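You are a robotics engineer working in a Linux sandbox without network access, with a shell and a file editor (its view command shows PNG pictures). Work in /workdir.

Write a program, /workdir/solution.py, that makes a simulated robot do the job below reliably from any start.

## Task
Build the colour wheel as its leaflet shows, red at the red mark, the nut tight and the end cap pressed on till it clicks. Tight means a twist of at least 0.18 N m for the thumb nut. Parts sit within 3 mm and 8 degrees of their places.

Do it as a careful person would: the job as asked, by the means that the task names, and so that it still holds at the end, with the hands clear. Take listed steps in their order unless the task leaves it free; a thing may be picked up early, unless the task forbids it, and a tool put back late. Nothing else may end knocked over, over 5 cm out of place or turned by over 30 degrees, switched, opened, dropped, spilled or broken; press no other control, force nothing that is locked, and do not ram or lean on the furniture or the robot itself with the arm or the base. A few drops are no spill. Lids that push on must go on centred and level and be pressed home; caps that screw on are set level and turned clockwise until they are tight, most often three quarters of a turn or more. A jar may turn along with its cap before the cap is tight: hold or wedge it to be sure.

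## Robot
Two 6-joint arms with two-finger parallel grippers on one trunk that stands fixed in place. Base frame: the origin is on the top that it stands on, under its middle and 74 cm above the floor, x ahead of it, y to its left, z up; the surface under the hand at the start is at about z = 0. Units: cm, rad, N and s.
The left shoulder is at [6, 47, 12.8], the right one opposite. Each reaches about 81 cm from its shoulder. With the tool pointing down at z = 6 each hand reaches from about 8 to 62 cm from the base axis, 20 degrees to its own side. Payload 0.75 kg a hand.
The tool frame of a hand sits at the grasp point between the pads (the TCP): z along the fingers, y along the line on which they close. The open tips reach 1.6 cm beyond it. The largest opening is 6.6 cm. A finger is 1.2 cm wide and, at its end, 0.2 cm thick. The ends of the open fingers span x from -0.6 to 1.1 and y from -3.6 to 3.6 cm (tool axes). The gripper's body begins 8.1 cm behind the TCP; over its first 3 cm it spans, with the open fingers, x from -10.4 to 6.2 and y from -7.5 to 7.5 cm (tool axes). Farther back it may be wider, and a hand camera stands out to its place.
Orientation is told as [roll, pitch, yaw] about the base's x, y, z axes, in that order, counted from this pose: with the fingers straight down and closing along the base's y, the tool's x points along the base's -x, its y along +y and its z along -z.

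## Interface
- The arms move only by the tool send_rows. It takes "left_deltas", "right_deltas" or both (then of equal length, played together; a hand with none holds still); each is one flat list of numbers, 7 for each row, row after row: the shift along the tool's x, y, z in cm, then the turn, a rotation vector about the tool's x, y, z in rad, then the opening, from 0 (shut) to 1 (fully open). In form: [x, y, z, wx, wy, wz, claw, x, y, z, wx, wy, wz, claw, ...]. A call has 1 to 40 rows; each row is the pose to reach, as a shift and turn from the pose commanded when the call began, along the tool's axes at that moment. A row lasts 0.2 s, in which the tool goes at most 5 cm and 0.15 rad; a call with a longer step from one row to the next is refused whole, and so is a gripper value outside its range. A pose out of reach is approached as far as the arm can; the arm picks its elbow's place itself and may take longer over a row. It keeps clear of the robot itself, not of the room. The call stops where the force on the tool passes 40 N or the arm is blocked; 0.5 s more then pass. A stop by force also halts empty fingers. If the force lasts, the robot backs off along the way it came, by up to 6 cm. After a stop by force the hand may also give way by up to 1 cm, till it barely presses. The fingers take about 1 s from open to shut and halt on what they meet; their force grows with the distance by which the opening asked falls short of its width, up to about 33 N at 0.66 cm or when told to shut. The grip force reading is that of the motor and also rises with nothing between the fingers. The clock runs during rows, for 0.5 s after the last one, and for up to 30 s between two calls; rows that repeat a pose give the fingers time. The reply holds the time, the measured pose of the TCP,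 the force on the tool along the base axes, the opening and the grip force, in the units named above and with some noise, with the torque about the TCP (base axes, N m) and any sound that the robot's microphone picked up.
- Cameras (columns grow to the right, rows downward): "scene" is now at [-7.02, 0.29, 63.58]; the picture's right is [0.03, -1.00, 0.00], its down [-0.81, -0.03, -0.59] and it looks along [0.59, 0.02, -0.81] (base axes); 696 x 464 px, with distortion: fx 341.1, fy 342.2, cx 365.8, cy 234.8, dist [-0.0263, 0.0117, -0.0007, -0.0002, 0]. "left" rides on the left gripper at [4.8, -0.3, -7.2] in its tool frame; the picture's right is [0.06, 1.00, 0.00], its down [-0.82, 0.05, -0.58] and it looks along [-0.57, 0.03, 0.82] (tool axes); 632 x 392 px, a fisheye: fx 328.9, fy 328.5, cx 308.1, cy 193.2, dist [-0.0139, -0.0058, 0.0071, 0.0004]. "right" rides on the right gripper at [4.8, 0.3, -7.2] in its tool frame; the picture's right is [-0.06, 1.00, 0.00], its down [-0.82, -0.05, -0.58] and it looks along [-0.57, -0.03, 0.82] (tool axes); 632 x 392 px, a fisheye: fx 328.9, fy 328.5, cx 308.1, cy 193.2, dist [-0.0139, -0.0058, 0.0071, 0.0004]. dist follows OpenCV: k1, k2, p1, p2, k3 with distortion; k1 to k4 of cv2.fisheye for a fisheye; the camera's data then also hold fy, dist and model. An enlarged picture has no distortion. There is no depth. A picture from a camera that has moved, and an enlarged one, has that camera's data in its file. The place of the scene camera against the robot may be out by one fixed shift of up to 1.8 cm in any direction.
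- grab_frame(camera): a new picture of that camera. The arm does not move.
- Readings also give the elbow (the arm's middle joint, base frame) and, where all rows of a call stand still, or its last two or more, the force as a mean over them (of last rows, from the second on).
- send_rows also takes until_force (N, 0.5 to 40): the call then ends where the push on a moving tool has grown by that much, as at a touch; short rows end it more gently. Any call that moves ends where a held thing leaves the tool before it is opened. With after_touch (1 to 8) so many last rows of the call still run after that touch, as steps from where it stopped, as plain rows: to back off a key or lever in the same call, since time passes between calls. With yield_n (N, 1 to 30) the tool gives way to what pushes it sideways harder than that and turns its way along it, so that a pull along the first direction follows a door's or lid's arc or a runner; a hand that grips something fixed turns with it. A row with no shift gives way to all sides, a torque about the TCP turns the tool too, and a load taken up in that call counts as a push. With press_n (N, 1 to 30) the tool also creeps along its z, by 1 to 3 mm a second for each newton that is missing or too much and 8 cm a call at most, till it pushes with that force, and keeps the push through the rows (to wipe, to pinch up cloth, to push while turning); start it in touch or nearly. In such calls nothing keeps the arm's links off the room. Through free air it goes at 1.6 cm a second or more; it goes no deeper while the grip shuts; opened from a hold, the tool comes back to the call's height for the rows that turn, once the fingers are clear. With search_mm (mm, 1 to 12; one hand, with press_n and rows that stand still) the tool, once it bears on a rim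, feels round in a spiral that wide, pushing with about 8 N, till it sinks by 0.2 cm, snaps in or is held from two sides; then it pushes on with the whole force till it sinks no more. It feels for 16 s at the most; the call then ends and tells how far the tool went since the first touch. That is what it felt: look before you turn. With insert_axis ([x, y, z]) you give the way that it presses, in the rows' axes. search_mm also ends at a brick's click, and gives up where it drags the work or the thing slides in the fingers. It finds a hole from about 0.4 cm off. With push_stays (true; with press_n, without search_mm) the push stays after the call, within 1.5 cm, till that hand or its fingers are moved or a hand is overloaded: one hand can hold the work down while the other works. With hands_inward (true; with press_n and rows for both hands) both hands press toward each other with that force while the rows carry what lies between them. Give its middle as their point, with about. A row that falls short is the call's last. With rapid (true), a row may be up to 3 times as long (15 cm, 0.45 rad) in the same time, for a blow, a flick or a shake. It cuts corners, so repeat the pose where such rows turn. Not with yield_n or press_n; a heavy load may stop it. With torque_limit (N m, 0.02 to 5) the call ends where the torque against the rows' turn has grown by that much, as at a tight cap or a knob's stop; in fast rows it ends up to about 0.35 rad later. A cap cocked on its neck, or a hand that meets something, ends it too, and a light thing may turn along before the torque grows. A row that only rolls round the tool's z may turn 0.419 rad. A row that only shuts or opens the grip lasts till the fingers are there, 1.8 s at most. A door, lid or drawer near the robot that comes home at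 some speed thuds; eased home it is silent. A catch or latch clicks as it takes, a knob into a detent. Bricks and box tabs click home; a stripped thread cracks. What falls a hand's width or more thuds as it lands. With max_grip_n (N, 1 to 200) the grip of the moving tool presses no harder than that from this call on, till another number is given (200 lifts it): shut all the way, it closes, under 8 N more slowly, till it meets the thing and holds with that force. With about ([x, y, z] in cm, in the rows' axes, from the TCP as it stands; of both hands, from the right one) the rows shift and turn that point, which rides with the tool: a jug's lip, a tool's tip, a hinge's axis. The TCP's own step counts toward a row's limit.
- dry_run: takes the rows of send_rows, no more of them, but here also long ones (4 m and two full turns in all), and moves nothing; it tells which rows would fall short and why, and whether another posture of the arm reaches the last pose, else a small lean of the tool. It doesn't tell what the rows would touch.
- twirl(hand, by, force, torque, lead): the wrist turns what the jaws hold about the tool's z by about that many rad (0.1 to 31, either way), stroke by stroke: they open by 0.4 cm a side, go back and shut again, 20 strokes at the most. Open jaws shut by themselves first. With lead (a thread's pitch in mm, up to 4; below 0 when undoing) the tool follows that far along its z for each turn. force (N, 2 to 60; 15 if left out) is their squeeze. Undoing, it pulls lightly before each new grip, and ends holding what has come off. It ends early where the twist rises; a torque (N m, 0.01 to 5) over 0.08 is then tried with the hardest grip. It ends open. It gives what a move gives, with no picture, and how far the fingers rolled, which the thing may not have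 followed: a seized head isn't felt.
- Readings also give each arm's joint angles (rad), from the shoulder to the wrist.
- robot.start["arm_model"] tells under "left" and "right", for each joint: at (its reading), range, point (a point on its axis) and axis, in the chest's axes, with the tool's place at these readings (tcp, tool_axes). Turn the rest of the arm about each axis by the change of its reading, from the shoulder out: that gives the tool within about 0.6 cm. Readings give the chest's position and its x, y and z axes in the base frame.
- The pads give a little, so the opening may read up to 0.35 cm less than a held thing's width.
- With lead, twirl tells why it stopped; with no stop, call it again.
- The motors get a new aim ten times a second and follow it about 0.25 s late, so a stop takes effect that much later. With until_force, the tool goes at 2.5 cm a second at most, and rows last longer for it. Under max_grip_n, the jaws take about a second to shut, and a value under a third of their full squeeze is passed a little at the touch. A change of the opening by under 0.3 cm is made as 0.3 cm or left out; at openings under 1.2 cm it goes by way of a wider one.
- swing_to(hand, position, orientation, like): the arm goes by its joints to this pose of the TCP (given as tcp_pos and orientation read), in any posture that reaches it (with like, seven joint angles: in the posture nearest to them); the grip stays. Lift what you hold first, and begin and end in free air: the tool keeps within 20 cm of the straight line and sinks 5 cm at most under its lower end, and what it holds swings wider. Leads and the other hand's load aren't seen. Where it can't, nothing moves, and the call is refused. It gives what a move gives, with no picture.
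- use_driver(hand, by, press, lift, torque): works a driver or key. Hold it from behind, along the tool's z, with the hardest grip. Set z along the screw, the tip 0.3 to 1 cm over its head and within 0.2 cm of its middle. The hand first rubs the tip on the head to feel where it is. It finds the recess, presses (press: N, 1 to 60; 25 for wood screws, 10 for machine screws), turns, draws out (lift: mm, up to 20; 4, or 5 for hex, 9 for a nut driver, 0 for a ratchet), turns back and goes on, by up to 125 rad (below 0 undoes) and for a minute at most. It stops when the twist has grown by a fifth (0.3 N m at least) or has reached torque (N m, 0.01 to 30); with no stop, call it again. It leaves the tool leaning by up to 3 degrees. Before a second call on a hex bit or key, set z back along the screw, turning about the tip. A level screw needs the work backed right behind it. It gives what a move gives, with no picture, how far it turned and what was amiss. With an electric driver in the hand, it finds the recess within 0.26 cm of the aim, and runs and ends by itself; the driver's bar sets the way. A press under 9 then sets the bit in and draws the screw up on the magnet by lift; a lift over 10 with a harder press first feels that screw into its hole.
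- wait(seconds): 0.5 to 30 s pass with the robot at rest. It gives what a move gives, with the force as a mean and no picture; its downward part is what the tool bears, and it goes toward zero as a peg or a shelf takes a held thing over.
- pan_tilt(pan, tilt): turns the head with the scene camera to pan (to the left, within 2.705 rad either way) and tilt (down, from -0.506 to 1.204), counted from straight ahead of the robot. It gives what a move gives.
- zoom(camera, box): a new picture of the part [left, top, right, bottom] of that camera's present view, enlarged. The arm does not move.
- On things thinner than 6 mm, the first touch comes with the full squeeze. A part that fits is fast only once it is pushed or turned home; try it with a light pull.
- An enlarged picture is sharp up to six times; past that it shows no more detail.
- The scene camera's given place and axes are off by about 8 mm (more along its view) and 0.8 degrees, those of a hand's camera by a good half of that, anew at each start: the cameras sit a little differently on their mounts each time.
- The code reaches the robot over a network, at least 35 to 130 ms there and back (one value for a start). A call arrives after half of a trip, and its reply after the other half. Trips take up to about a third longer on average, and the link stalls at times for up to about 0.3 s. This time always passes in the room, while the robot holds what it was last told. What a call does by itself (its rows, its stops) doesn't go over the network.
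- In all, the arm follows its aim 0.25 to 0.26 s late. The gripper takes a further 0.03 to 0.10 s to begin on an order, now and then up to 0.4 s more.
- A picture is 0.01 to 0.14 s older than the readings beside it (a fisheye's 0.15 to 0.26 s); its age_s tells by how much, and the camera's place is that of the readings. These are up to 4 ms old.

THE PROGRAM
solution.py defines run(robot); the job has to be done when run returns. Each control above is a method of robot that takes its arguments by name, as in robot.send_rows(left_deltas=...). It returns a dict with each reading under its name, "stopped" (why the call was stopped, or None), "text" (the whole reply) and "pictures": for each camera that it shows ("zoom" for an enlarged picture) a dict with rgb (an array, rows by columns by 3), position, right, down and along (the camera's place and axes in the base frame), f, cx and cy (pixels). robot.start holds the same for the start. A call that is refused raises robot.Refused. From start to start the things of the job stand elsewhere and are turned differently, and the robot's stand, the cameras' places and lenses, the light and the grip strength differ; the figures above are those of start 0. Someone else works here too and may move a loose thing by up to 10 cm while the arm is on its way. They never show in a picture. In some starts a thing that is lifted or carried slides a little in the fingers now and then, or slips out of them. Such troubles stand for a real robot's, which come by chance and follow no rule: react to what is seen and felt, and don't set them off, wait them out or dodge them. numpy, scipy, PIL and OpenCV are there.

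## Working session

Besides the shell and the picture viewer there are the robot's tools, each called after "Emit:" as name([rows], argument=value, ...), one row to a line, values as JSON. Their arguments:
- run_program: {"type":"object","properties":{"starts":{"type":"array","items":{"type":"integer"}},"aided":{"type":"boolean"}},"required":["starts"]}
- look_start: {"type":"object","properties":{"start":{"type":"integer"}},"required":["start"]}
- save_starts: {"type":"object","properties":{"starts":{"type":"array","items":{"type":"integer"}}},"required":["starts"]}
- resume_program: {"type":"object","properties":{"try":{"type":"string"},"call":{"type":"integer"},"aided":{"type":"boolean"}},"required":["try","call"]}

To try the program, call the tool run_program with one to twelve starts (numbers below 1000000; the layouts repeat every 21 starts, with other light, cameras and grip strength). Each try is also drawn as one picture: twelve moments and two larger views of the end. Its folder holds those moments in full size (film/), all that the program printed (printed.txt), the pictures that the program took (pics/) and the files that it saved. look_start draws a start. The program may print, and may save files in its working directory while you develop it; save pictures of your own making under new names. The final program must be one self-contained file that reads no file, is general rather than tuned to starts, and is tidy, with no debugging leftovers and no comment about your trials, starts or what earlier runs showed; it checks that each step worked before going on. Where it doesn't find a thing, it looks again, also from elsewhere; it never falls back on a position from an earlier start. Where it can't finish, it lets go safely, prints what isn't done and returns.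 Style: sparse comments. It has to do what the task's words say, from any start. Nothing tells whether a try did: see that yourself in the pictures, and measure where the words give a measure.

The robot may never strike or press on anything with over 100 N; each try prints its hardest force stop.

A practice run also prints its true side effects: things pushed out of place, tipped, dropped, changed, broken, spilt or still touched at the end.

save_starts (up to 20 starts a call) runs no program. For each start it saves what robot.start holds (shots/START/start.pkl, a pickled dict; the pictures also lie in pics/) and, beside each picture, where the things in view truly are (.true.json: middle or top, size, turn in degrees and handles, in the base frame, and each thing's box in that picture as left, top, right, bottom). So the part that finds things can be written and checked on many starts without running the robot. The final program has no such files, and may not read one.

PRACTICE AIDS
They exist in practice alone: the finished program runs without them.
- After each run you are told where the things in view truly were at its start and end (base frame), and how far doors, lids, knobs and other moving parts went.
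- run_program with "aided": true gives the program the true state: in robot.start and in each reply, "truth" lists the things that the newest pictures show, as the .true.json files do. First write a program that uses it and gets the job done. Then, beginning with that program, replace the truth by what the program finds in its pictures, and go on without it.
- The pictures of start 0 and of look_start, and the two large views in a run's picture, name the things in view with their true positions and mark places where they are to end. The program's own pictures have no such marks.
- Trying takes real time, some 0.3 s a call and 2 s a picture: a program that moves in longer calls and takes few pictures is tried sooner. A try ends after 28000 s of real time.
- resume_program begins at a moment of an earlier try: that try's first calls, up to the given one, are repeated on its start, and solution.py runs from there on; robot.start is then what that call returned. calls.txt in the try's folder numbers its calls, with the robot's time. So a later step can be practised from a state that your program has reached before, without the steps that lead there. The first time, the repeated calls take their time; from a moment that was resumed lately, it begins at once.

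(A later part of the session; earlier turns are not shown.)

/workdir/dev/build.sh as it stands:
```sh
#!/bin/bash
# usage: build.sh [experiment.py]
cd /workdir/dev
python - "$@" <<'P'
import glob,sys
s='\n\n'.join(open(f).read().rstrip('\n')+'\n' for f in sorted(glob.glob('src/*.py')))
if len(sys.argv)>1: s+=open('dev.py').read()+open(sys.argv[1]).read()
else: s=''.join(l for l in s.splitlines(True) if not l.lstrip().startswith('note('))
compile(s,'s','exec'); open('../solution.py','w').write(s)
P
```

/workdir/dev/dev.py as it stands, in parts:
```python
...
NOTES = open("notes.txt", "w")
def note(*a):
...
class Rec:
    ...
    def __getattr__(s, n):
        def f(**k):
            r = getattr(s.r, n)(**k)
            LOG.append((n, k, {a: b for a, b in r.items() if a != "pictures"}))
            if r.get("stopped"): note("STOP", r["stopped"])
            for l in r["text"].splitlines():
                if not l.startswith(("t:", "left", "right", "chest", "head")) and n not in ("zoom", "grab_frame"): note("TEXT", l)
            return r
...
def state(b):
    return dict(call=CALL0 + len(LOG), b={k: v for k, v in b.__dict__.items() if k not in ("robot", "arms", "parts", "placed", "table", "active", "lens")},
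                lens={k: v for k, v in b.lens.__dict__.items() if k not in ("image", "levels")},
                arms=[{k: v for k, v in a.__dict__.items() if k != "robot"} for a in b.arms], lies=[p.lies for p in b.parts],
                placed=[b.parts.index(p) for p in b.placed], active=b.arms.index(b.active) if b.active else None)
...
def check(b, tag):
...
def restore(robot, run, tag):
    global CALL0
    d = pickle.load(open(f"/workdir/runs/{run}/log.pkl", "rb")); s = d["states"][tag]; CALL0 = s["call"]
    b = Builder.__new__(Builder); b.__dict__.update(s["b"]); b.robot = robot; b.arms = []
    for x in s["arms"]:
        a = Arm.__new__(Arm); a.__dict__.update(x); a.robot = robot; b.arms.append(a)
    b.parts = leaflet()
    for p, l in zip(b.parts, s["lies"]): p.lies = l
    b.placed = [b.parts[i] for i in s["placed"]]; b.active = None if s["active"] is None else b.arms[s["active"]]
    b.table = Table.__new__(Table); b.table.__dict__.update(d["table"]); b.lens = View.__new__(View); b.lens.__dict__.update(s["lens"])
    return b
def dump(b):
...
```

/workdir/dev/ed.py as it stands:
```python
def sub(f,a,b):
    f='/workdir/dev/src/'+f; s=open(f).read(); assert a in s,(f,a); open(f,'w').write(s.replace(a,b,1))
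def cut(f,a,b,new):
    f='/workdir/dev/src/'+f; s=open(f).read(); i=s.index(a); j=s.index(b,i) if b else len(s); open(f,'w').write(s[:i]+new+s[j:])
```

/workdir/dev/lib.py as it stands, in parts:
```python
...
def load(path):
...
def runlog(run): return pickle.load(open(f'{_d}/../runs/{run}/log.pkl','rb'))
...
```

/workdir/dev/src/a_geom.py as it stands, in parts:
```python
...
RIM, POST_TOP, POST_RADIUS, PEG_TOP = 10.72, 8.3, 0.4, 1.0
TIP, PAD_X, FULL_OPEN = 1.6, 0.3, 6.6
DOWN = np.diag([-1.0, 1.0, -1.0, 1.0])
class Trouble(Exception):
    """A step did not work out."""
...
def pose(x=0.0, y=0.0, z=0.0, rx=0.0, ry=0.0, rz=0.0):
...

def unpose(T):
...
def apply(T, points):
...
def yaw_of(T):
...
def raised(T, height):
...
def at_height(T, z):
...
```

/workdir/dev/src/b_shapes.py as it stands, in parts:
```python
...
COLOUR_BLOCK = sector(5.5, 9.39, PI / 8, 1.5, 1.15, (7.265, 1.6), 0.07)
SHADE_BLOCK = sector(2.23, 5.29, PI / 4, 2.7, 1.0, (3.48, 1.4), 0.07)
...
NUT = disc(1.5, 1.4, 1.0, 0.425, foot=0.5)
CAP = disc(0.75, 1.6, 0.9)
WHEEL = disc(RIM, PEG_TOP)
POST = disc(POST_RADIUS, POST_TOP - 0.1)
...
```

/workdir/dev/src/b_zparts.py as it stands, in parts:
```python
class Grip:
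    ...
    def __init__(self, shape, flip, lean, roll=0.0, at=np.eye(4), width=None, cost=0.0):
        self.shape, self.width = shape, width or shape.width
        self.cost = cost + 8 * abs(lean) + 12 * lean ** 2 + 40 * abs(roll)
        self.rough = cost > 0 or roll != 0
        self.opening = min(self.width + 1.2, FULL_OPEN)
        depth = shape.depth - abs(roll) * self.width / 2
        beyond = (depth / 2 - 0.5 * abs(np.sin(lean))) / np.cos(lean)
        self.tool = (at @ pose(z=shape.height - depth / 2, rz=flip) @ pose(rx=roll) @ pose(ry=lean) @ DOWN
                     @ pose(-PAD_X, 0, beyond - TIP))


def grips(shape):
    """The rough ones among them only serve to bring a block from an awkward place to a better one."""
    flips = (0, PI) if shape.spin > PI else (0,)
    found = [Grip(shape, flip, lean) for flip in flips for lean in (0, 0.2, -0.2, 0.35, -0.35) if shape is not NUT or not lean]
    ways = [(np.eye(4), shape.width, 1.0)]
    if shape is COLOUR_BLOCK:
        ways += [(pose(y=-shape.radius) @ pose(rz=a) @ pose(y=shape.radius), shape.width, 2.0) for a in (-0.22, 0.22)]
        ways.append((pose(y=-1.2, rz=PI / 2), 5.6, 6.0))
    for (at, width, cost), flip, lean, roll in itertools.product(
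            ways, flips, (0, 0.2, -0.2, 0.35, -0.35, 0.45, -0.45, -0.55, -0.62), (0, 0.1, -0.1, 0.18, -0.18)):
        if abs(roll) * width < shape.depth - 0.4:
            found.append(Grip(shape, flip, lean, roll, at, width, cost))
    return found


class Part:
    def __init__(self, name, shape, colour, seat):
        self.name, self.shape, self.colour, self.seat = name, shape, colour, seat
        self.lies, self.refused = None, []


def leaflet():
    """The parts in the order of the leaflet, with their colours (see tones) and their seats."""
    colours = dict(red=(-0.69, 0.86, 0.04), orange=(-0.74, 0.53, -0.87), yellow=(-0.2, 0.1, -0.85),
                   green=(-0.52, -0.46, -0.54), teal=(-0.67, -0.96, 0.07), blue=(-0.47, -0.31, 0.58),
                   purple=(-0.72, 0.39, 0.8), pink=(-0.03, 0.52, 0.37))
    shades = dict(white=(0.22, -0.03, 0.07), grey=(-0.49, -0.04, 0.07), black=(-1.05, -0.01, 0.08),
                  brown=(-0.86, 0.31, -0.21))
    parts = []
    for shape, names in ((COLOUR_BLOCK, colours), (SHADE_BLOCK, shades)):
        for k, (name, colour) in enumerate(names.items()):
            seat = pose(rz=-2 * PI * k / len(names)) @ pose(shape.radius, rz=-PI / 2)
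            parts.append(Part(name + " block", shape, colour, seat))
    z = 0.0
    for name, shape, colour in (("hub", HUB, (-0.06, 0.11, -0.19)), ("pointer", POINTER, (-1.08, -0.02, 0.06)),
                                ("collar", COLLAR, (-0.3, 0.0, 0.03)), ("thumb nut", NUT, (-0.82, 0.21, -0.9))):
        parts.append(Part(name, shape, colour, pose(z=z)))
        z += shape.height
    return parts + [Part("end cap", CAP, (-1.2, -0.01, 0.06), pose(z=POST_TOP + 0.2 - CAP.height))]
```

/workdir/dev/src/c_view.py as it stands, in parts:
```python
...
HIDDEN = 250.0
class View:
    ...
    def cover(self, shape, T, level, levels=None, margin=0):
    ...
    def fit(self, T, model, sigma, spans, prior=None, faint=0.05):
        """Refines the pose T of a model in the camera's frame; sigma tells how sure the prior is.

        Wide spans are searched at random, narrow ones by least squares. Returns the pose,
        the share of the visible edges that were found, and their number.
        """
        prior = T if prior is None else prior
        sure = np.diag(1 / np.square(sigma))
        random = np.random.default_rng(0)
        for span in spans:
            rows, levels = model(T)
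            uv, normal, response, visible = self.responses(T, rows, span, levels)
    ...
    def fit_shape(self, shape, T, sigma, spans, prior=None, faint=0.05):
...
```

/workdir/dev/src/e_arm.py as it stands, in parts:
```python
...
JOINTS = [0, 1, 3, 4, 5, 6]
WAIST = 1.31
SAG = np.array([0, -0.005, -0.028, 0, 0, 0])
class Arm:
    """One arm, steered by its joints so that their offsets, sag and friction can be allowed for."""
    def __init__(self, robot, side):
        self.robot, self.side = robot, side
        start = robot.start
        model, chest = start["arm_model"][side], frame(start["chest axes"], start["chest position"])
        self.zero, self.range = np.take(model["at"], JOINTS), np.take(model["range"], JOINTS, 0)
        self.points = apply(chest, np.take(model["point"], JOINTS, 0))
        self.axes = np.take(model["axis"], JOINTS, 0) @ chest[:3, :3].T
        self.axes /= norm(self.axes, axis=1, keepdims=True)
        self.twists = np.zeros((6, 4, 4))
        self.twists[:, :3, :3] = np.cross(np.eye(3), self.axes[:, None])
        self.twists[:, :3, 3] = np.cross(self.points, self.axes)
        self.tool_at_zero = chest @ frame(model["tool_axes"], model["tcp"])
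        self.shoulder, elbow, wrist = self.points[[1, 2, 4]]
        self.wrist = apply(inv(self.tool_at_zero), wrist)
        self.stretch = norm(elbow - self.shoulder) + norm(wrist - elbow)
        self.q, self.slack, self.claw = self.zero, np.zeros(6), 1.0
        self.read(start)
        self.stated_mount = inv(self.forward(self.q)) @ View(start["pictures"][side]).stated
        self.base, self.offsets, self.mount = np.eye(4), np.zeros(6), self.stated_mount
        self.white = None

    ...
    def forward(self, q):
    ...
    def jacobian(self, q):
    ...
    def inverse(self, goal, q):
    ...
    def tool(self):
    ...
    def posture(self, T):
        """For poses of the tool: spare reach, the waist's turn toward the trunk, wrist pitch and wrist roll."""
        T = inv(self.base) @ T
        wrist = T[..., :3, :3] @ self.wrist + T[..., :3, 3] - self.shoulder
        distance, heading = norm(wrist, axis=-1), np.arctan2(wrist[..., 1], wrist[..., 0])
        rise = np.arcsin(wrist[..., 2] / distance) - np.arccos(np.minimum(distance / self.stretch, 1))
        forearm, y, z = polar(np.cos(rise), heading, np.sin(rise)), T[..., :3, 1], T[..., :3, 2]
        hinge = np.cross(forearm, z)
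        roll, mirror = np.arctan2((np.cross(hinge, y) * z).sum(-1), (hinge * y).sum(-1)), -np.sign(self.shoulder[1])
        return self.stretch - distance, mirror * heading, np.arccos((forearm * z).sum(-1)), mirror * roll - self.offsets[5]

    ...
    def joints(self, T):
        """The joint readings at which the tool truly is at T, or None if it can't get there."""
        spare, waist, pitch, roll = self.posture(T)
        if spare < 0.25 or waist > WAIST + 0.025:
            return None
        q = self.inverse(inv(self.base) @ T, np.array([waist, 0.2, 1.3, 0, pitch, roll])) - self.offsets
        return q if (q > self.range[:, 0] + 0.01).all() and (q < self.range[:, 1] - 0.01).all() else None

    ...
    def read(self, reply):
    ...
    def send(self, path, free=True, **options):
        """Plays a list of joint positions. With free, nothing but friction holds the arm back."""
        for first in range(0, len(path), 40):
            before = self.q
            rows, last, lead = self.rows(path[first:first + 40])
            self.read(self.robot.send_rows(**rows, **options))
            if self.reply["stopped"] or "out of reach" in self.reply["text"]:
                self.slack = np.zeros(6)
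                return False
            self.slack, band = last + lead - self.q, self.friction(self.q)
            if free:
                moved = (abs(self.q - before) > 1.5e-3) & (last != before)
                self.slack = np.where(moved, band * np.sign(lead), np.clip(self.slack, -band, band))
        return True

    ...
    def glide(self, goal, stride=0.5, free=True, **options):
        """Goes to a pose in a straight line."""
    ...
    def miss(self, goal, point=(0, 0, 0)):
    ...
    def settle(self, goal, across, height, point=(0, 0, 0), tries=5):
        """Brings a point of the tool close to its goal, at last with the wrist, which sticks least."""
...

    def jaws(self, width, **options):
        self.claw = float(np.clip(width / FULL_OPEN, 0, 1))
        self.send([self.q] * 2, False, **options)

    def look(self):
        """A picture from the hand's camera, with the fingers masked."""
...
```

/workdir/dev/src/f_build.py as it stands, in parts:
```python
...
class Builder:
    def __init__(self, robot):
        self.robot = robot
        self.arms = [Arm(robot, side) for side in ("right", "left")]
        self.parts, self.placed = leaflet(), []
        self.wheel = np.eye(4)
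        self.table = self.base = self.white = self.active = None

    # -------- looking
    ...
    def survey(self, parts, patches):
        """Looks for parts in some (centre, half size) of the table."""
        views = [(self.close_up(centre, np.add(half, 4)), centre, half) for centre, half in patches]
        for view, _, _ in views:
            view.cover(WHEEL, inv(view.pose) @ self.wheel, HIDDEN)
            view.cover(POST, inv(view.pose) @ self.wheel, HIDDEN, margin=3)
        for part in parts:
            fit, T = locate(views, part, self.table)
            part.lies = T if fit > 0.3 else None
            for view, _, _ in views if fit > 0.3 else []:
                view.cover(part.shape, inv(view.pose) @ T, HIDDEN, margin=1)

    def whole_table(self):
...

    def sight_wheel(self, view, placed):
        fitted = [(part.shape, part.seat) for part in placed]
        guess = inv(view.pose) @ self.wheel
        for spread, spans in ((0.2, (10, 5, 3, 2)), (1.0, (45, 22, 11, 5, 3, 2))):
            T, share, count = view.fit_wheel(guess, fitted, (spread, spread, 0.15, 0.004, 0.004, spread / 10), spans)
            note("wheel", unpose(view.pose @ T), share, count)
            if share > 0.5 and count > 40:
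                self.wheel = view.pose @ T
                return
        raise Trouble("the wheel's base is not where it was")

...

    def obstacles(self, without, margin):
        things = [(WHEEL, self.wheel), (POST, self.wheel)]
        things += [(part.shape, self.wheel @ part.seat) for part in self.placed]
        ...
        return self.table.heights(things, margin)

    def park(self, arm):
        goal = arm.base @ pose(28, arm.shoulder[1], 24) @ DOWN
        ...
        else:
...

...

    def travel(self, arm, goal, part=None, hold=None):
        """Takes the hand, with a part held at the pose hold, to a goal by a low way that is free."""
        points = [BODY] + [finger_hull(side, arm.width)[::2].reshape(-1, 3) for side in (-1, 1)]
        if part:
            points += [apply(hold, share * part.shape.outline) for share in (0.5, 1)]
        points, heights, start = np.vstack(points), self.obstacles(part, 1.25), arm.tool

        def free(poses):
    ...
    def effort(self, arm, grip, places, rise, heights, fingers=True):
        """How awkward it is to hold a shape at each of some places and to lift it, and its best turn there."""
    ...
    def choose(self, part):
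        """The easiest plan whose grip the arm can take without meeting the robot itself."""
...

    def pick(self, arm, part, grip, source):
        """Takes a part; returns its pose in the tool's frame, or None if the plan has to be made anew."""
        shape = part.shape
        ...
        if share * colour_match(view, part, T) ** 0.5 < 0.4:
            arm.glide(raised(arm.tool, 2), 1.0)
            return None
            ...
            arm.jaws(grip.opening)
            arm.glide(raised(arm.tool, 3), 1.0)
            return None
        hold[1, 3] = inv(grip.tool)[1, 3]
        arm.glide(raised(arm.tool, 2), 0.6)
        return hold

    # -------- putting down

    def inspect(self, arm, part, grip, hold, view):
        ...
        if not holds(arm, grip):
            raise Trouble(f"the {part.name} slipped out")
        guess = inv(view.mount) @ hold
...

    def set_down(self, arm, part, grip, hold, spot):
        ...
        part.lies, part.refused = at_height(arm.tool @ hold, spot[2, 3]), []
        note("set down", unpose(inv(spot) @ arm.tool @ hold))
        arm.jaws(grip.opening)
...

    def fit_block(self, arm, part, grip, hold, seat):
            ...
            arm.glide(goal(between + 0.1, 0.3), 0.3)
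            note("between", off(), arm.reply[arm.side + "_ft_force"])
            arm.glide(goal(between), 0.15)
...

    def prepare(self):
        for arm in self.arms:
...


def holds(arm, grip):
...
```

```bash
cd /workdir/dev
cat j1.py; export OMP_NUM_THREADS=1; python j1.py 011_start0 left 80 100 | cut -c1-200
```

```text
from lib import *
import types
run,h,a,b=sys.argv[1],sys.argv[2],int(sys.argv[3]),int(sys.argv[4])
d=pickle.load(open(f'../runs/{run}/log.pkl','rb')); log=d['log']
st=pickle.load(open(f'../shots/{int(run.split("start")[1])%21%20}/start.pkl','rb'))
A=Arm(types.SimpleNamespace(start=st),h); np.set_printoptions(precision=1,formatter={'float':lambda x:f'{x:6.1f}'})
cmd=A.forward(A.q+SAG); q=A.q; qc=q+SAG
for i,(n,kw,r) in enumerate(log,1):
    if n!='send_rows' or h+'_deltas' not in kw: continue
    rows=kw[h+'_deltas']; cmd=cmd@pose(*rows[-7:-1]); A.read(r); q2=A.inverse(cmd,A.q+SAG)
    if a<=i<=b: print(i,len(rows)//7,'dc',np.clip((q2-qc)*1000,-99,99),'dq',np.clip((A.q-q)*1000,-99,99),'lag',(q2-A.q)*1000, r[h+'_tcp_pos'] if len(sys.argv)>5 else '')
    q,qc=A.q,q2
81 5 dc [ -11.5  -46.1   99.0   -7.2  -51.4  -14.4] dq [  -4.5  -51.0   99.0   -6.5  -56.0   -7.2] lag [  -8.0  -41.8   13.6  -14.3   -8.3   -9.0] 
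82 3 dc [   0.0   -0.0    0.0    9.5   -0.3   -0.0] dq [  -0.3    0.3    0.2    1.4    2.0   -0.2] lag [  -7.7  -42.1   13.4   -6.3  -10.5   -8.9] 
83 3 dc [  -0.0    0.0   -0.0    2.8   -2.4   -0.0] dq [   0.1   -4.2    8.2    4.7  -10.0   -1.5] lag [  -7.7  -37.9    5.2   -8.2   -3.0   -7.4] 
84 8 dc [   6.9   -0.1   43.2   -9.1  -30.6    8.1] dq [  -0.3  -14.6   40.3   -0.1  -25.7    1.8] lag [  -0.6  -23.3    8.1  -17.3   -7.9   -1.1] 
85 4 dc [   0.1   29.0  -86.5   -0.1   68.5   -0.5] dq [   0.6   15.3  -67.3   -5.3   65.0    1.5] lag [  -1.0   -9.6  -11.1  -12.1   -4.4   -3.1] 
87 4 dc [  -7.7    4.0   34.8   10.2  -39.3  -10.6] dq [  -3.7   13.4   11.9   10.1  -32.7   -6.2] lag [  -5.0  -18.9   11.8  -12.1  -11.0   -7.5] 
88 3 dc [  10.5  -34.4    6.4  -12.0    0.9    9.9] dq [   2.6   -8.5    3.5   -7.7    2.9    1.9] lag [   2.8  -44.9   14.7  -16.4  -12.9    0.5] 
89 9 dc [   0.0   -5.7   46.8    7.8  -42.2   -8.1] dq [   2.1  -14.6   43.3    2.0  -40.6   -0.6] lag [   0.8  -36.0   18.2  -10.6  -14.6   -7.1] 
90 4 dc [  -6.9   32.6  -85.7   -0.1   68.2    7.5] dq [   0.7   13.6  -67.4    2.0   66.5    4.7] lag [  -6.8  -17.0   -0.1  -12.8  -12.9   -4.2] 
92 4 dc [  -2.8    5.4   32.4   -6.1  -27.6  -11.8] dq [  -0.9    1.5   27.8   -3.5  -36.3   -2.3] lag [  -8.7  -13.1    4.5  -15.3   -4.1  -13.7] 
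93 3 dc [   0.0    0.0   -0.0   -2.5   11.8   -0.0] dq [   0.3    0.2    6.0   -6.0    8.8   -0.5] lag [  -9.0  -13.3   -1.5  -11.8   -1.1  -13.1] 
94 3 dc [  -1.8    2.7  -25.2   13.2    5.2   -1.9] dq [  -0.9   -1.8   -8.2    8.6    5.0   -1.6] lag [  -9.9   -8.8  -18.6   -7.2   -0.9  -13.4] 
95 3 dc [  -0.0    0.0   -0.0   -9.5  -12.1    0.1] dq [  -2.7    3.0   -9.8   -2.7  -10.4   -2.8] lag [  -7.2  -11.8   -8.8  -14.0   -2.6  -10.6] 
96 3 dc [   6.0    4.2    9.3   -0.3   16.3    8.5] dq [  -0.4    3.4    9.0   -0.5   16.5   -0.9] lag [  -0.8  -11.0   -8.4  -13.8   -2.9   -1.3] 
97 3 dc [   2.5  -27.4  -22.0    7.4  -12.1    3.9] dq [   2.0   -9.6   -2.1    6.9  -21.7    1.2] lag [  -0.4  -28.9  -28.3  -13.3    6.6    1.4] 
98 3 dc [  -0.5   31.5   -1.5  -11.3   20.2    2.7] dq [   1.5   10.2   -8.6   -9.8   23.4    7.3] lag [  -2.4   -7.6  -21.2  -14.8    3.4   -3.3] 
99 8 dc [  -6.8  -32.4   63.0   10.7  -52.0  -12.3] dq [  -0.7   -1.0   17.9    2.7  -27.5   -1.9] lag [  -8.5  -38.9   23.9   -6.8  -21.2  -13.7] 
100 4 dc [   0.2   34.7  -89.6   -0.2   70.1   -0.3] dq [  -1.0    5.0  -50.5    3.4   45.3   -1.1] lag [  -7.3   -9.1  -15.3  -10.3    3.6  -12.8] 
```

```bash
cd /workdir/dev && python - <<'E'
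from ed import *
# ---- arm
sub('e_arm.py','''        self.wrist = apply(inv(self.tool_at_zero), wrist)
''','''        self.wrist, self.mirror = apply(inv(self.tool_at_zero), wrist), -np.sign(self.shoulder[1])
''')
sub('e_arm.py','''        roll, mirror = np.arctan2((np.cross(hinge, y) * z).sum(-1), (hinge * y).sum(-1)), -np.sign(self.shoulder[1])
        return self.stretch - distance, mirror * heading, np.arccos((forearm * z).sum(-1)), mirror * roll - self.offsets[5]''',
'''        roll = self.mirror * np.arctan2((np.cross(hinge, y) * z).sum(-1), (hinge * y).sum(-1)) - self.offsets[5]
        return self.stretch - distance, self.mirror * heading, np.arccos((forearm * z).sum(-1)), roll''')
sub('e_arm.py','''    def jaws(self, width, **options):
        self.claw = float(np.clip(width / FULL_OPEN, 0, 1))
        self.send([self.q] * 2, False, **options)
''','''    def rise(self, height):
        """Goes straight up, as far as the arm can."""
        for z in np.arange(height, 0.4, -0.5):
            if self.joints(raised(self.tool, z)) is not None:
                return self.glide(raised(self.tool, z), 0.8)

    def press(self, force, rows=2, **options):
        """Pushes straight down."""
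        down = -(self.base @ self.forward(self.q + SAG + self.slack))[2, :3]
        self.send([self.q] * rows, False, press_n=force, insert_axis=[float(x) for x in down], **options)

    @property
    def rolled(self):
        return self.mirror * self.q[5]

    def roll(self, to, step, **options):
        """Turns the wrist alone, to an angle counted clockwise from its middle. False if it was stopped."""
        whole = np.clip(to, -ROLL, ROLL) - self.rolled
        for by in [whole / 2] * 2 if abs(whole) > 3 else [whole]:
            turns = [*np.linspace(0, by, int(abs(by) / step) + 2)[1:], by, by]
            rows = [x for turn in turns for x in (0, 0, 0, 0, 0, float(turn), self.claw)]
            self.read(self.robot.send_rows(**{self.side + "_deltas": rows}, **options))
            if self.reply["stopped"]:
                self.slack = np.zeros(6)
                return False
        return True

    @property
    def twist(self):
        return self.reply[self.side + "_wrist_torque"][2]

    def jaws(self, width):
        self.claw = float(np.clip(width / FULL_OPEN, 0, 1))
        self.send([self.q] * 2, False)
''')
sub('e_arm.py','WAIST = 1.31','WAIST, ROLL = 1.31, 2.85')
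# ---- grips
sub('b_zparts.py','''pose(-PAD_X, 0, beyond - TIP))''','''pose(0 if shape is NUT else -PAD_X, 0, beyond - TIP))''')
sub('b_zparts.py','''        self.rough = cost > 0 or roll != 0
''','''        self.rough = cost > 0 or roll != 0 or lean != 0 and shape in (SHADE_BLOCK, NUT, CAP)
''')
sub('b_zparts.py','''(0, 0.2, -0.2, 0.35, -0.35) if shape is not NUT or not lean]''','''(0, 0.2, -0.2, 0.35, -0.35)]''')
sub('b_zparts.py','''        self.lies, self.refused = None, []
''','''        self.top = seat[2, 3] + shape.height
        self.lies, self.refused = None, []
''')
sub('b_zparts.py','pose(z=POST_TOP + 0.2 - CAP.height)','pose(z=POST_TOP + 0.3 - CAP.height)')
E
cat > /tmp/new.py <<'E'
    # -------- putting down

    def inspect(self, view):
        """Measures how the part sits in the hand, and masks it in the picture. True if the hold is still good."""
        arm, part, grip = self.active, self.held, self.grip
        if not holds(arm, grip):
            raise Trouble(f"the {part.name} slipped out")
        guess = inv(view.mount) @ self.hold
        sigma = (0.3, 0.3, 0.2, 0.08, 0.08, 0.08) if grip.rough else (0.3, 0.05, 0.15, 0.02, 0.05, 0.03)
        T, share, count = view.fit_shape(part.shape, guess, sigma, (16, 8, 4, 3, 2))
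        if share < 0.7:
            wide = view.fit_shape(part.shape, guess, np.maximum(sigma, (0.7, 0.1, 0.5, 0, 0.25, 0)), (60, 30, 15, 8, 4, 3, 2))
            T, share, count = max((T, share, count), wide, key=lambda fit: fit[1])
        note("hold", unpose(inv(guess) @ T), share, count)
        if share < 0.45:
            return False
        view.cover(part.shape, T, HIDDEN, margin=3)
        self.hold = view.mount @ T @ pose(rz=0 if part.shape.spin else -yaw_of(inv(guess) @ T))
        slid = unpose(grip.tool @ self.hold)
        return abs(slid[0]) < (0.3 if part.shape is NUT else 0.8) and -0.45 < slid[2] < 0.3 and norm(slid[3:]) < 0.15

    def let_go(self, clearance, rise):
        self.active.jaws(self.grip.width + clearance)
        self.held = None
        self.active.rise(rise)

    def set_down(self, spot):
        arm, part = self.active, self.held
        self.travel(arm, raised(spot, 2.5) @ self.grip.tool)
        self.inspect(arm.look())
        goal = spot @ inv(self.hold)
        if arm.joints(raised(goal, 2)) is None:
            goal = spot @ self.grip.tool
            goal = raised(goal, spot[2, 3] - apply(goal @ self.hold, part.shape.outline)[:, 2].min())
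        arm.glide(raised(goal, 0.5))
        arm.glide(raised(goal, -0.2), 0.2, free=False)
        part.lies, part.refused = at_height(arm.tool @ self.hold, spot[2, 3]), []
        note("set down", unpose(inv(spot) @ arm.tool @ self.hold))
        self.let_go(1.2, 3)

    def put_aside(self):
        shape = self.held.shape
        heights = self.obstacles(self.held, 0.25), self.obstacles(self.held, 1.0)
        cost, spots = self.effort(self.active, self.grip, self.spots(shape, heights[1]), 4, heights)
        self.set_down(spots[(cost + 0.1 * norm((spots - self.active.tool)[:, :2, 3], axis=1)).argmin()])

    def over(self, seat, z, out=0.0):
        """The tool's pose that holds the part at a height z over the wheel, and out from its seat."""
        return self.wheel @ at_height(seat, z) @ pose(y=out) @ inv(self.hold)

    @property
    def height(self):
        return (inv(self.wheel) @ self.active.tool @ self.hold)[2, 3]

    def take_aim(self, seat, z, out=0.0):
        """Brings the part over its seat and looks at both."""
        arm = self.active
        for _ in range(3):
            if norm(arm.miss(self.over(seat, z, out))[:2]) > 1:
                self.travel(arm, self.over(seat, z, out))
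            else:
                arm.glide(self.over(seat, z, out))
            view = arm.look()
            if not self.inspect(view):
                raise Trouble(f"the {self.held.name} slid in the fingers")
            self.sight_wheel(view)
            if norm(arm.miss(self.over(seat, z, out))) < 1:
                return
        raise Trouble(f"the {self.held.name} did not get over its place")

    def fit_block(self, seat):
        """Lowers a block between its neighbours, a little outward where there is room, and then onto its pegs."""
        arm, shape = self.active, self.held.shape
        between = 1.3 if shape is COLOUR_BLOCK else 1.8
        for _ in range(4):
            self.take_aim(seat, shape.height + 0.9, 0.3)
            arm.glide(self.over(seat, shape.height + 0.4, 0.3), 0.3)
            arm.settle(self.over(seat, shape.height + 0.4, 0.3), 0.15, 0.25, self.hold[:3, 3], 3)
            note("over", self.off(seat))
            arm.glide(self.over(seat, between + 0.1, 0.3), 0.3)
            note("between", self.off(seat))
            if self.height > between + 0.6:
                continue
            arm.glide(self.over(seat, between), 0.15)
            arm.settle(self.over(seat, between), 0.08, 0.25, self.hold[:3, 3], 4)
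            note("aimed", self.off(seat))
            arm.glide(self.over(seat, 0.3), 0.15, free=False)
            note("in", self.off(seat))
            if self.height > PEG_TOP - 0.3:
                arm.press(8, search_mm=3)
                note("searched", self.off(seat))
            if 0.05 < self.height <= PEG_TOP - 0.3:
                arm.glide(raised(arm.tool, -self.height - 0.25), 0.2, free=False)
                note("down", self.off(seat))
            if self.height < 0.25:
                return self.let_go(0.4, 3 if shape is COLOUR_BLOCK else POST_TOP - 1)
            arm.rise(shape.height + 0.6 - self.height)
        raise Trouble(f"the {self.held.name} did not go onto its pegs")

    def thread(self, seat, force):
        """Feels the held part onto the post."""
        arm = self.active
        for _ in range(4):
            self.take_aim(seat, POST_TOP + 1)
            arm.glide(self.over(seat, POST_TOP + 0.35), 0.3)
            arm.settle(self.over(seat, POST_TOP + 0.35), 0.1, 0.25, self.hold[:3, 3], 4)
            note("aimed", self.off(seat))
            arm.press(force, search_mm=4)
            note("searched", self.off(seat), arm.reply[arm.side + "_ft_force"])
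            if self.height < POST_TOP - 0.4 and norm((inv(self.wheel) @ arm.tool @ self.hold)[:2, 3]) < 0.9:
                return
            arm.rise(POST_TOP + 1 - self.height)
        raise Trouble(f"the {self.held.name} did not go onto the post")

    def fit_on_post(self, seat):
        arm = self.active
        self.thread(seat, 6)
        for _ in range(3):
            if self.height > seat[2, 3] + 0.2:
                arm.press(10, search_mm=1)
                note("pressed", self.off(seat), arm.reply[arm.side + "_ft_force"])
        self.let_go(0.8, POST_TOP + TIP + 1 - arm.tool[2, 3])

    def fit_nut(self, seat):
        self.thread(seat, 6)
        self.held = None
        self.tighten()

    def regrip_nut(self, roll):
        """Takes the nut anew with the wrist rolled back; returns its height."""
        arm = self.active
        arm.jaws(NUT.width + 1.4)
        arm.roll(roll, 0.4)
        view = arm.look()
        guess = inv(view.pose) @ at_height(self.wheel, np.clip(arm.tool[2, 3] - 2, self.parts[-2].seat[2, 3], 6.3))
        T, share, _ = view.fit_shape(NUT, guess, (0.3, 0.3, 0.3, 0.02, 0.02, 0.02), (24, 12, 6, 3, 2))
        note("nut", unpose(inv(self.wheel) @ view.pose @ T), share, apply(inv(self.wheel) @ arm.tool, (0, 0, 0)))
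        if share < 0.5:
            raise Trouble("the thumb nut was not seen on the post")
        nut = (view.pose @ T)[:3, 3]
        self.wheel[:2, 3] = nut[:2]
        arm.settle(pose(*nut, rz=yaw_of(arm.tool @ DOWN)) @ grips(NUT)[0].tool, 0.15, 0.25, (0, 0, 1), 4)
        arm.jaws(0)
        if abs(arm.width - NUT.width + 0.15) > 0.35:
            raise Trouble("the thumb nut was not gripped")
        return nut[2] - self.wheel[2, 3]

    def tighten(self):
        """Screws the nut down stroke by stroke, bearing on it so that the wheel's base does not turn along."""
        arm, idle = self.active, [0.1]
        for _ in range(14):
            if arm.roll(ROLL, 0.2, press_n=8, torque_limit=0.06):
                idle.append(arm.twist)
                note("stroke", arm.twist, arm.width, apply(inv(self.wheel) @ arm.tool, (0, 0, 0)))
                self.regrip_nut(-ROLL)
                continue
            height = self.regrip_nut(min(arm.rolled, 1.5))
            for _ in range(16):
                arm.roll(arm.rolled + 0.05, 0.025, press_n=10)
                note("tight", arm.twist, arm.rolled, height)
                if arm.twist - np.median(idle) > 0.3:
                    self.twist = arm.twist - np.median(idle)
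                    return self.let_go(1.4, POST_TOP + TIP + 1 - arm.tool[2, 3])
        raise Trouble("the thumb nut did not get tight")

    def fit_cap(self, seat):
        arm = self.active
        self.thread(seat, 20)
        arm.press(30, 10)
        note("pressed", self.off(seat), arm.reply[arm.side + "_ft_force"], arm.reply["text"][-200:])
        self.let_go(1.2, 2.5)

    def off(self, seat):
        return unpose(inv(self.wheel @ at_height(seat, 0)) @ self.active.tool @ self.hold)

    def seated(self, view, part):
        """Whether a picture shows a part on its seat."""
        view.levels = np.where(view.levels >= HIDDEN, view.levels, 0)
        wheel = inv(view.pose) @ self.wheel
        levels = np.zeros_like(view.levels)
        for other in sorted(self.placed, key=lambda other: other.top):
            if other is not part and other.top >= part.top:
                view.cover(other.shape, wheel @ other.seat, 1 + 10 * (other.top - part.top), levels)
        if part.shape is not CAP:
            view.cover(POST, wheel, 100, levels, margin=2)
        view.levels = np.maximum(view.levels, levels)
        T, share, count = view.fit_shape(part.shape, wheel @ part.seat, (0.2, 0.2, 0.3, 0.05, 0.05, 0.08), (16, 8, 4, 3, 2))
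        off = unpose(inv(wheel @ part.seat) @ T)
        note("seated", part.name, off, share, count)
        return share > 0.45 and norm(off[:3]) < 0.28 and norm(off[3:5]) < 0.1 and (abs(off[5]) < 0.1 or not part.shape.spin)

    # -------- step by step

    def seek(self, part):
        if self.active:
            self.park(self.active)
        self.survey([part], self.whole_table())
        if part.lies is None:
            raise Trouble(f"the {part.name} was not found")

    def attempt(self, part):
        if part.lies is None:
            self.seek(part)
        arm, grip, source, target, final = self.choose(part)
        if not self.pick(arm, part, grip, source):
            return
        if not final:
            return self.set_down(target)
        fit = {COLOUR_BLOCK: self.fit_block, SHADE_BLOCK: self.fit_block, NUT: self.fit_nut, CAP: self.fit_cap}
        fit.get(part.shape, self.fit_on_post)(target)
        view = arm.look()
        self.sight_wheel(view, part)
        if self.seated(view, part) or True:
            self.placed.append(part)

    def recover(self):
        """Gets the hand free and empty after a step went wrong."""
        arm = self.active
        if self.held and holds(arm, self.grip):
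            arm.rise(2)
            self.put_aside()
        elif arm:
            self.held = None
            arm.rise(POST_TOP + TIP + 1 - arm.tool[2, 3])

    def assemble(self, part):
        for _ in range(10):
            try:
                self.attempt(part)
            except (Trouble, self.robot.Refused) as trouble:
                print(f"Trying again: {trouble}")
                note("TROUBLE", trouble)
                self.recover()
            if part in self.placed:
                return
        raise Trouble(f"the {part.name} could not be fitted")

E
python - <<'E'
from ed import *
cut('f_build.py','    # -------- putting down','    def prepare(self):',open('/tmp/new.py').read())
sub('f_build.py','''        self.table = self.base = self.white = self.active = None
''','''        self.table = self.base = self.white = None
        self.active = self.held = self.grip = self.hold = self.twist = None
''')
cut('f_build.py','    def sight_wheel(self','        guess = inv(view.pose) @ self.wheel','''    def sight_wheel(self, view, *new):
        fitted = [(part.shape, part.seat) for part in (*self.placed, *new)]
''')
sub('f_build.py','''    def travel(self, arm, goal, part=None, hold=None):
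        """Takes the hand, with a part held at the pose hold, to a goal by a low way that is free."""
''','''    def travel(self, arm, goal):
        """Takes the hand, with what it holds, to a goal by a low way that is free."""
        part = self.held
''')
sub('f_build.py','points += [apply(hold, share','points += [apply(self.hold, share')
sub('f_build.py','''"""Takes a part; returns its pose in the tool's frame, or None if the plan has to be made anew."""''','''"""Takes a part; False if the plan has to be made anew."""''')
s=open('src/f_build.py').read()
i=s.index('    def pick('); j=s.index('    # -------- putting down')
p=s[i:j].replace('return None','return False').replace('''        arm.glide(raised(arm.tool, 2), 0.6)
        return hold
''','''        self.held, self.grip, self.hold, part.lies = part, grip, hold, None
        arm.glide(raised(arm.tool, 2), 0.6)
        return True
''').replace('arm.glide(raised(arm.tool, 2), 1.0)','arm.rise(2)').replace('arm.glide(raised(arm.tool, 3), 1.0)','arm.rise(3)')
open('src/f_build.py','w').write(s[:i]+p+s[j:])
sub('f_build.py','''        for view, _, _ in views:
            view.cover(WHEEL, inv(view.pose) @ self.wheel, HIDDEN)
            view.cover(POST, inv(view.pose) @ self.wheel, HIDDEN, margin=3)
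''','''        for view, _, _ in views:
            for shape, T in self.things():
                view.cover(shape, inv(view.pose) @ T, HIDDEN, margin=2)
''')
cut('f_build.py','    def obstacles(self','    def park(self','''    def things(self, without=None):
        things = [(WHEEL, self.wheel), (POST, self.wheel)] + [(part.shape, self.wheel @ part.seat) for part in self.placed]
        return things + [(part.shape, part.lies) for part in self.parts if part.lies is not None and part is not without]

    def obstacles(self, without, margin):
        return self.table.heights(self.things(without), margin)

''')
E
python - <<'E'
s=open('/workdir/dev/dev.py').read()
s=s.replace('"placed", "table", "active", "lens")}','"placed", "table", "active", "lens", "held", "grip")}')
s=s.replace("    b.parts = leaflet()\n","    b.parts = leaflet(); b.held = b.grip = None\n")
s=s.replace('''if not l.startswith(("t:", "left", "right", "chest", "head"))''','''if not l.startswith(("t:", "left", "right", "chest", "head", "every row", "stopped in"))''')
open('/workdir/dev/dev.py','w').write(s)
E
cat > x1.py <<'E'
def run(robot):
    b = Builder(Rec(robot))
    try:
        b.prepare()
        check(b, "ready")
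        for i in range(17):
            b.assemble(b.parts[i]); check(b, i)
        b.park(b.active)
    except Exception:
        traceback.print_exc(file=NOTES)
    dump(b); NOTES.flush()
E
cat > x2.py <<'E'
def run(robot):
    b = restore(Rec(robot), "011_start0", 8)
    try:
        b.active.rise(4)
        for i in range(12, 17):
            b.assemble(b.parts[i]); check(b, i)
        b.park(b.active)
    except Exception:
        traceback.print_exc(file=NOTES)
    dump(b); NOTES.flush()
E
sed -i 's/        a = Arm.__new__(Arm); a.__dict__.update(x);/        a = Arm.__new__(Arm); a.__dict__.update(x); a.mirror = -np.sign(a.shoulder[1]);/' dev.py
./build.sh x2.py
```

```text
(no output)
```

Emit:
resume_program(try="011_start0", call=64)

```text
start 0: the program ran to its end; ended at 390 s after 369 calls; force stops 0; side effects: none; picture: runs/016_start0/film.png
truly, at the start (base frame, cm): red colour block middle [21.7, -15.4, 1.7], turned -22.0 degrees; orange colour block middle [34.1, -38.0, 1.7], turned -107.0 degrees; yellow colour block middle [14.7, 8.2, 0.8], turned -122.0 degrees; green colour block middle [36.3, 23.0, 1.7], turned -90.0 degrees; teal colour block middle [33.5, -23.7, 1.7], turned -82.0 degrees; blue colour block middle [17.9, 36.0, 1.2], turned -56.0 degrees; purple colour block middle [21.0, -32.5, 1.7], turned 53.0 degrees; pink colour block middle [48.9, 34.6, 1.7], turned -9.0 degrees; white shade block middle [41.9, 22.3, 2.3], turned -96.0 degrees; grey shade block middle [43.4, -39.1, 2.3], turned 50.0 degrees; black shade block middle [35.2, 41.2, 2.3], turned 90.0 degrees; brown shade block middle [41.1, -17.3, 2.3], turned -84.0 degrees; wooden hub middle [48.7, 14.8, 2.8], turned -90.0 degrees; pointer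 middle [49.0, 2.5, 1.3], turned 96.0 degrees; steel collar middle [46.8, -12.3, 1.3], turned -180.0 degrees; thumb nut middle [49.7, -20.2, 1.6], turned -90.0 degrees
truly, at the end (base frame, cm): red colour block middle [21.7, -15.4, 1.7], turned -22.0 degrees; orange colour block middle [34.1, -38.0, 1.7], turned -107.0 degrees; yellow colour block middle [14.7, 8.2, 0.8], turned -122.0 degrees; green colour block middle [36.3, 23.0, 1.7], turned -90.0 degrees; teal colour block middle [33.5, -23.7, 1.7], turned -82.0 degrees; blue colour block middle [17.9, 36.0, 1.2], turned -56.0 degrees; purple colour block middle [21.0, -32.5, 1.7], turned 53.0 degrees; pink colour block middle [48.9, 34.6, 1.7], turned -9.0 degrees; white shade block middle [35.1, -0.2, 4.1], turned -89.0 degrees; grey shade block middle [43.4, -39.1, 2.3], turned 50.0 degrees; black shade block middle [35.2, 41.2, 2.3], turned 90.0 degrees; brown shade block middle [41.1, -17.3, 2.3], turned -84.0 degrees; wooden hub middle [31.7, -0.3, 4.6], turned 16.0 degrees; pointer middle [31.7, -0.3, 6.9], turned 177.0 degrees; steel collar middle [31.6, -0.3, 7.7], turned 86.0 degrees; thumb nut middle [31.6, -0.3, 9.5], turned 77.0 degrees
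Trying again: the thumb nut was not seen on the post
Trying again: the right hand has no free way
Trying again: the right hand has no free way
Trying again: the right hand has no free way
Trying again: the right hand has no free way
Trying again: the right hand has no free way
Trying again: the right hand has no free way
Trying again: the right hand has no free way
Trying again: the right hand has no free way
Trying again: the right hand has no free way
```

```bash
cd /workdir && cat runs/016*/notes.txt | grep -v "miss\|hover\|close\|at grip" | cut -c1-260 | head -120
```

```text
#66 plan hub 3.49 left [0.3 0.  4.4 0.  0.  0. ] [ 16.46  14.49  -1.77  -0.19   0.08 -88.56] [ 0.  0.  0.  0.  0. 15.] True
#76 width 3.23 33.2
#80 hold [-0.02  0.07 -0.02  0.24  0.19  0.05] 0.98 79
#80 wheel [-0.02  0.13 -0.08  0.02 -0.    0.08] 0.97 178
#85 aimed [ 0.1  -0.12  9.17 -0.6  -0.11  0.3 ]
#86 STOP stopped in row 2 (left hand): it sank and bears again, or is held from two sides; the commanded pose is now the measured one
#86 TEXT the left tool went since the first touch: [-0.18, 0.24, -3.48]
#86 searched [ 0.02 -0.12  4.75 -3.45 -0.67 -0.14] [2.4, -7.2, 2.9]
#87 STOP stopped in row 2 (left hand): it sank and bears again, or is held from two sides; the commanded pose is now the measured one
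#87 TEXT the left tool went since the first touch: [0.04, -0.02, -4.1]
#87 pressed [ 0.13 -0.23  0.63 -4.71 -1.56 -0.28] [3.1, -4.6, 1.6]
#88 STOP stopped in row 2 (left hand): it sank and bears again, or is held from two sides; the commanded pose is now the measured one
#88 TEXT the left tool went since the first touch: [0.01, 0.0, -0.62]
#88 pressed [ 0.14 -0.32  0.01 -5.52 -1.73 -0.22] [3.5, -5.9, 3.3]
#91 wheel [ 0.    0.06 -0.06  0.02  0.13  0.02] 0.87 234
#91 seated hub [ 0.02 -0.06  0.01  0.01 -0.01  0.17] 0.91 77
#91 CHECKPOINT 12
#92 plan pointer 7.92 left [ -0.22   0.     1.96   0.   -20.05   0.  ] [ 16.95   2.22  -1.97   0.28   0.16 -83.28] [-0.   0.   3.8 -0.  -0.  -0. ] True
#100 width 2.97 0.1
#103 plan pointer 14.9 left [ -0.22   0.     1.96   0.   -20.05   0.  ] [ 16.62   2.28  -2.32   0.92   0.68 -83.71] [-0.   0.   3.8 -0.  -0.  -0. ] True
#111 width 1.74 32.7
#115 hold [ 0.05  0.05 -0.   -0.14 -0.49  0.06] 0.87 73
#115 wheel [-0.01  0.05 -0.02 -0.06  0.09  0.12] 0.91 150
#120 aimed [-0.08  0.02  8.77 -0.04  0.36  0.12]
#121 STOP stopped in row 2 (left hand): it sank and bears again, or is held from two sides; the commanded pose is now the measured one
#121 TEXT the left tool went since the first touch: [0.14, -0.05, -2.79]
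#121 searched [ 0.05 -0.1   5.32 -1.36 -0.27 -0.25] [0.3, -1.1, 0.6]
#122 TEXT the left tool went since the first touch: [-0.03, -0.02, 0.0]
#122 pressed [ 0.11 -0.17  5.32 -2.72 -1.59  0.34] [-2.8, 6.9, 9.6]
#123 STOP stopped in row 2 (left hand): it sank and bears again, or is held from two sides; the commanded pose is now the measured one
#123 TEXT the left tool went since the first touch: [-0.02, 0.02, -1.57]
#123 pressed [ 0.07 -0.13  3.74 -2.5  -1.14 -0.83] [-0.1, 0.9, 0.6]
#126 wheel [ 0.05 -0.01 -0.   -0.07  0.05  0.11] 0.88 184
#126 seated pointer [-0.03 -0.01 -0.16  0.17  0.41 -0.6 ] 0.97 64
#126 CHECKPOINT 13
#129 plan collar 3.23 right [0.3  0.   1.78 0.   0.   0.  ] [ 14.58 -12.6   -1.79   0.04   0.12  90.08] [-0.  -0.   4.6 -0.  -0.  -0. ] True
#140 width 2.09 33.2
#144 hold [ 0.1   0.    0.02 -0.04  0.    0.  ] 0.93 57
#144 wheel [-0.   -0.03  0.03 -0.03  0.04  0.05] 0.95 191
#145 aimed [ 0.1   0.01  8.8   0.01 -0.42 -0.05]
#146 STOP stopped in row 2 (right hand): it sank and bears again, or is held from two sides; the commanded pose is now the measured one
#146 TEXT the right tool went since the first touch: [0.02, 0.1, -0.8]
#146 searched [ 0.03  0.07  4.61  1.16 -0.87  0.05] [0.8, 2.1, 2.4]
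#149 wheel [0.01 0.03 0.12 0.03 0.01 0.05] 0.91 212
#149 seated collar [0.03 0.03 0.02 0.54 0.17 0.02] 0.95 35
#149 CHECKPOINT 14
#150 plan thumb nut 3.09 right [0. 0. 2. 0. 0. 0.] [ 17.49 -20.49  -1.79  -0.04  -0.04  90.15] [-0.   0.   5.4  0.   0.  60. ] True
#159 width 2.88 33.2
#163 hold [ 0.09 -0.08 -0.06  0.49  0.06 -0.  ] 0.94 62
#163 wheel [ 0.04 -0.03  0.04 -0.03  0.04  0.05] 0.88 171
#166 aimed [-0.04 -0.03  8.82  0.4  -0.25 -0.19]
#167 TEXT the right tool went since the first touch: [-0.43, -0.42, -0.38]
#167 searched [-0.56  0.21  5.78  0.58 -1.74 -0.14] [-0.3, -2.2, 6.3]
#168 stroke 0.1 2.88 [-0.73 -0.73  7.65]
#172 nut [-0.3   0.17  5.25 -0.16  0.28  0.01] 0.45 [-1.04 -0.41  6.34]
#172 TROUBLE the thumb nut was not seen on the post
#192 TROUBLE the right hand has no free way
#223 TROUBLE the right hand has no free way
#253 TROUBLE the right hand has no free way
#283 TROUBLE the right hand has no free way
#313 TROUBLE the right hand has no free way
#343 TROUBLE the right hand has no free way
#373 TROUBLE the right hand has no free way
#403 TROUBLE the right hand has no free way
#433 TROUBLE the right hand has no free way
Traceback (most recent call last):
  File "solution.py", line 1447, in run
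    b.assemble(b.parts[i]); check(b, i)
    ~~~~~~~~~~^^^^^^^^^^^^
  File "solution.py", line 1355, in assemble
    raise Trouble(f"the {part.name} could not be fitted")
<run_path>.Trouble: the thumb nut could not be fitted
```

```bash
cd /workdir/dev && export OMP_NUM_THREADS=1 && cat > j2.py <<'E'
from lib import *
for run,h in (('011_start0','left'),('011_start0','right'),('007_start0','right'),('009_start19','right')):
  try: d=pickle.load(open(f'../runs/{run}/log.pkl','rb'))
  except Exception as e: print(run,e); continue
  log=d['log']
  st=pickle.load(open(f'../shots/{int(run.split("start")[1])}/start.pkl','rb'))
  A=Arm(types.SimpleNamespace(start=st),h)
  cmd=A.forward(A.q+SAG); X=[];Y=[];Q=[]
  for i,(n,kw,r) in enumerate(log,1):
    if n!='send_rows' or h+'_deltas' not in kw: continue
    if r['stopped'] or 'out of reach' in r['text']: break
    rows=kw[h+'_deltas']; cmd=cmd@pose(*rows[-7:-1]); A.read(r); q2=A.inverse(cmd,A.q+SAG)
    T,J=A.jacobian(A.q)
    tau=J.T@np.r_[np.array(r[h+'_ft_force'])/100,r[h+'_wrist_torque']]
    X.append(q2-A.q);Y.append(tau);Q.append(A.q)
  X=np.array(X);Y=np.array(Y)
  print(run,h,len(X))
  if len(X)<15: continue
  for j in range(6):
    p=np.polyfit(X[:,j],Y[:,j],1); c=np.corrcoef(X[:,j],Y[:,j])[0,1]
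    print('  ',j,p,'corr %.2f'%c,'tau sd %.2f'%Y[:,j].std(),'lag sd %.1f'%(1000*X[:,j].std()), 'max',abs(Y[:,j]).max().round(2))
E
python j2.py
```

```text
011_start0 left 82
   0 [-33.634  -0.179] corr -0.44 tau sd 0.33 lag sd 4.4 max 0.74
   1 [-34.457  -0.991] corr -0.29 tau sd 1.73 lag sd 14.4 max 9.68
   2 [-99.366  -1.083] corr -0.58 tau sd 2.30 lag sd 13.4 max 5.97
   3 [7.28  0.081] corr 0.16 tau sd 0.15 lag sd 3.5 max 0.44
   4 [43.013 -0.129] corr 0.18 tau sd 1.66 lag sd 6.8 max 3.32
   5 [-7.549 -0.04 ] corr -0.68 tau sd 0.06 lag sd 5.6 max 0.13
011_start0 right 48
   0 [-42.749   0.011] corr -0.63 tau sd 0.31 lag sd 4.6 max 0.78
   1 [-4.026 -0.35 ] corr -0.04 tau sd 1.36 lag sd 12.6 max 4.04
   2 [-41.983  -3.121] corr -0.36 tau sd 2.31 lag sd 19.7 max 4.32
   3 [3.331 0.034] corr 0.14 tau sd 0.13 lag sd 5.3 max 0.27
   4 [20.582 -1.079] corr 0.12 tau sd 1.73 lag sd 10.2 max 3.41
   5 [-8.854 -0.   ] corr -0.66 tau sd 0.06 lag sd 4.6 max 0.11
007_start0 right 56
   0 [-26.961  -0.144] corr -0.36 tau sd 0.35 lag sd 4.8 max 0.89
   1 [-34.694  -0.459] corr -0.29 tau sd 1.49 lag sd 12.5 max 5.97
   2 [-51.329  -2.909] corr -0.36 tau sd 2.29 lag sd 16.0 max 4.24
   3 [ 4.424 -0.035] corr 0.10 tau sd 0.17 lag sd 4.0 max 0.47
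   4 [-25.166  -0.111] corr -0.13 tau sd 1.66 lag sd 8.5 max 3.01
   5 [-7.54  0.01] corr -0.55 tau sd 0.06 lag sd 4.2 max 0.1
009_start19 [Errno 2] No such file or directory: '../runs/009_start19/log.pkl'
```

```bash
cd /workdir/dev && export OMP_NUM_THREADS=1 && python - <<'E'
from lib import *
d=runlog('016_start0'); c=d['call0']
for i,l in enumerate(d['log'],c+1):
    if 171<=i<=176: print(i,l[0],len(l[1].get('right_deltas',[]))//7, l[2]['text'][-300:] if l[0]=='dry_run' else (l[2].get('right_joint angles'),l[2].get('right_tcp_pos')))
E
sed -n 1,12p ../runs/016_start0/calls.txt; grep -n "^#17[0-9]\|^#18" ../runs/016_start0/notes.txt | cut -c1-200 | head
```

```text
171 send_rows 10 ([1.065, 0.661, 0.0, 1.031, 0.026, 1.436, -2.833], [31.33, -0.31, 9.18])
172 grab_frame 0 (None, None)
173 send_rows 7 ([1.065, 0.614, 0.0, 1.093, 0.026, 1.407, -2.833], [30.96, -0.85, 9.86])
174 dry_run 15 right hand would fall short: row 12 (row 12: joint 6 at its end (1 is at the shoulder); short by 2.1 cm and 3.683 rad; another posture of the arm reaches the last pose)
175 dry_run 16 right hand would fall short: row 13 (row 13: joint 6 at its end (1 is at the shoulder); short by 2.1 cm and 3.683 rad; another posture of the arm reaches the last pose)
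176 dry_run 16 right hand would fall short: row 13 (row 13: joint 6 at its end (1 is at the shoulder); short by 2.3 cm and 3.683 rad; another posture of the arm reaches the last pose)
1 2.8 s send_rows
2 5.3 s send_rows
3 6.5 s pan_tilt
4 6.5 s grab_frame
5 7.9 s zoom
6 12.5 s send_rows
7 12.6 s grab_frame
8 17.9 s send_rows
9 18.0 s grab_frame
10 25.7 s send_rows
11 25.7 s grab_frame
12 30.6 s send_rows
90:#172 nut [-0.3   0.17  5.25 -0.16  0.28  0.01] 0.45 [-1.04 -0.41  6.34]
91:#172 TROUBLE the thumb nut was not seen on the post
```

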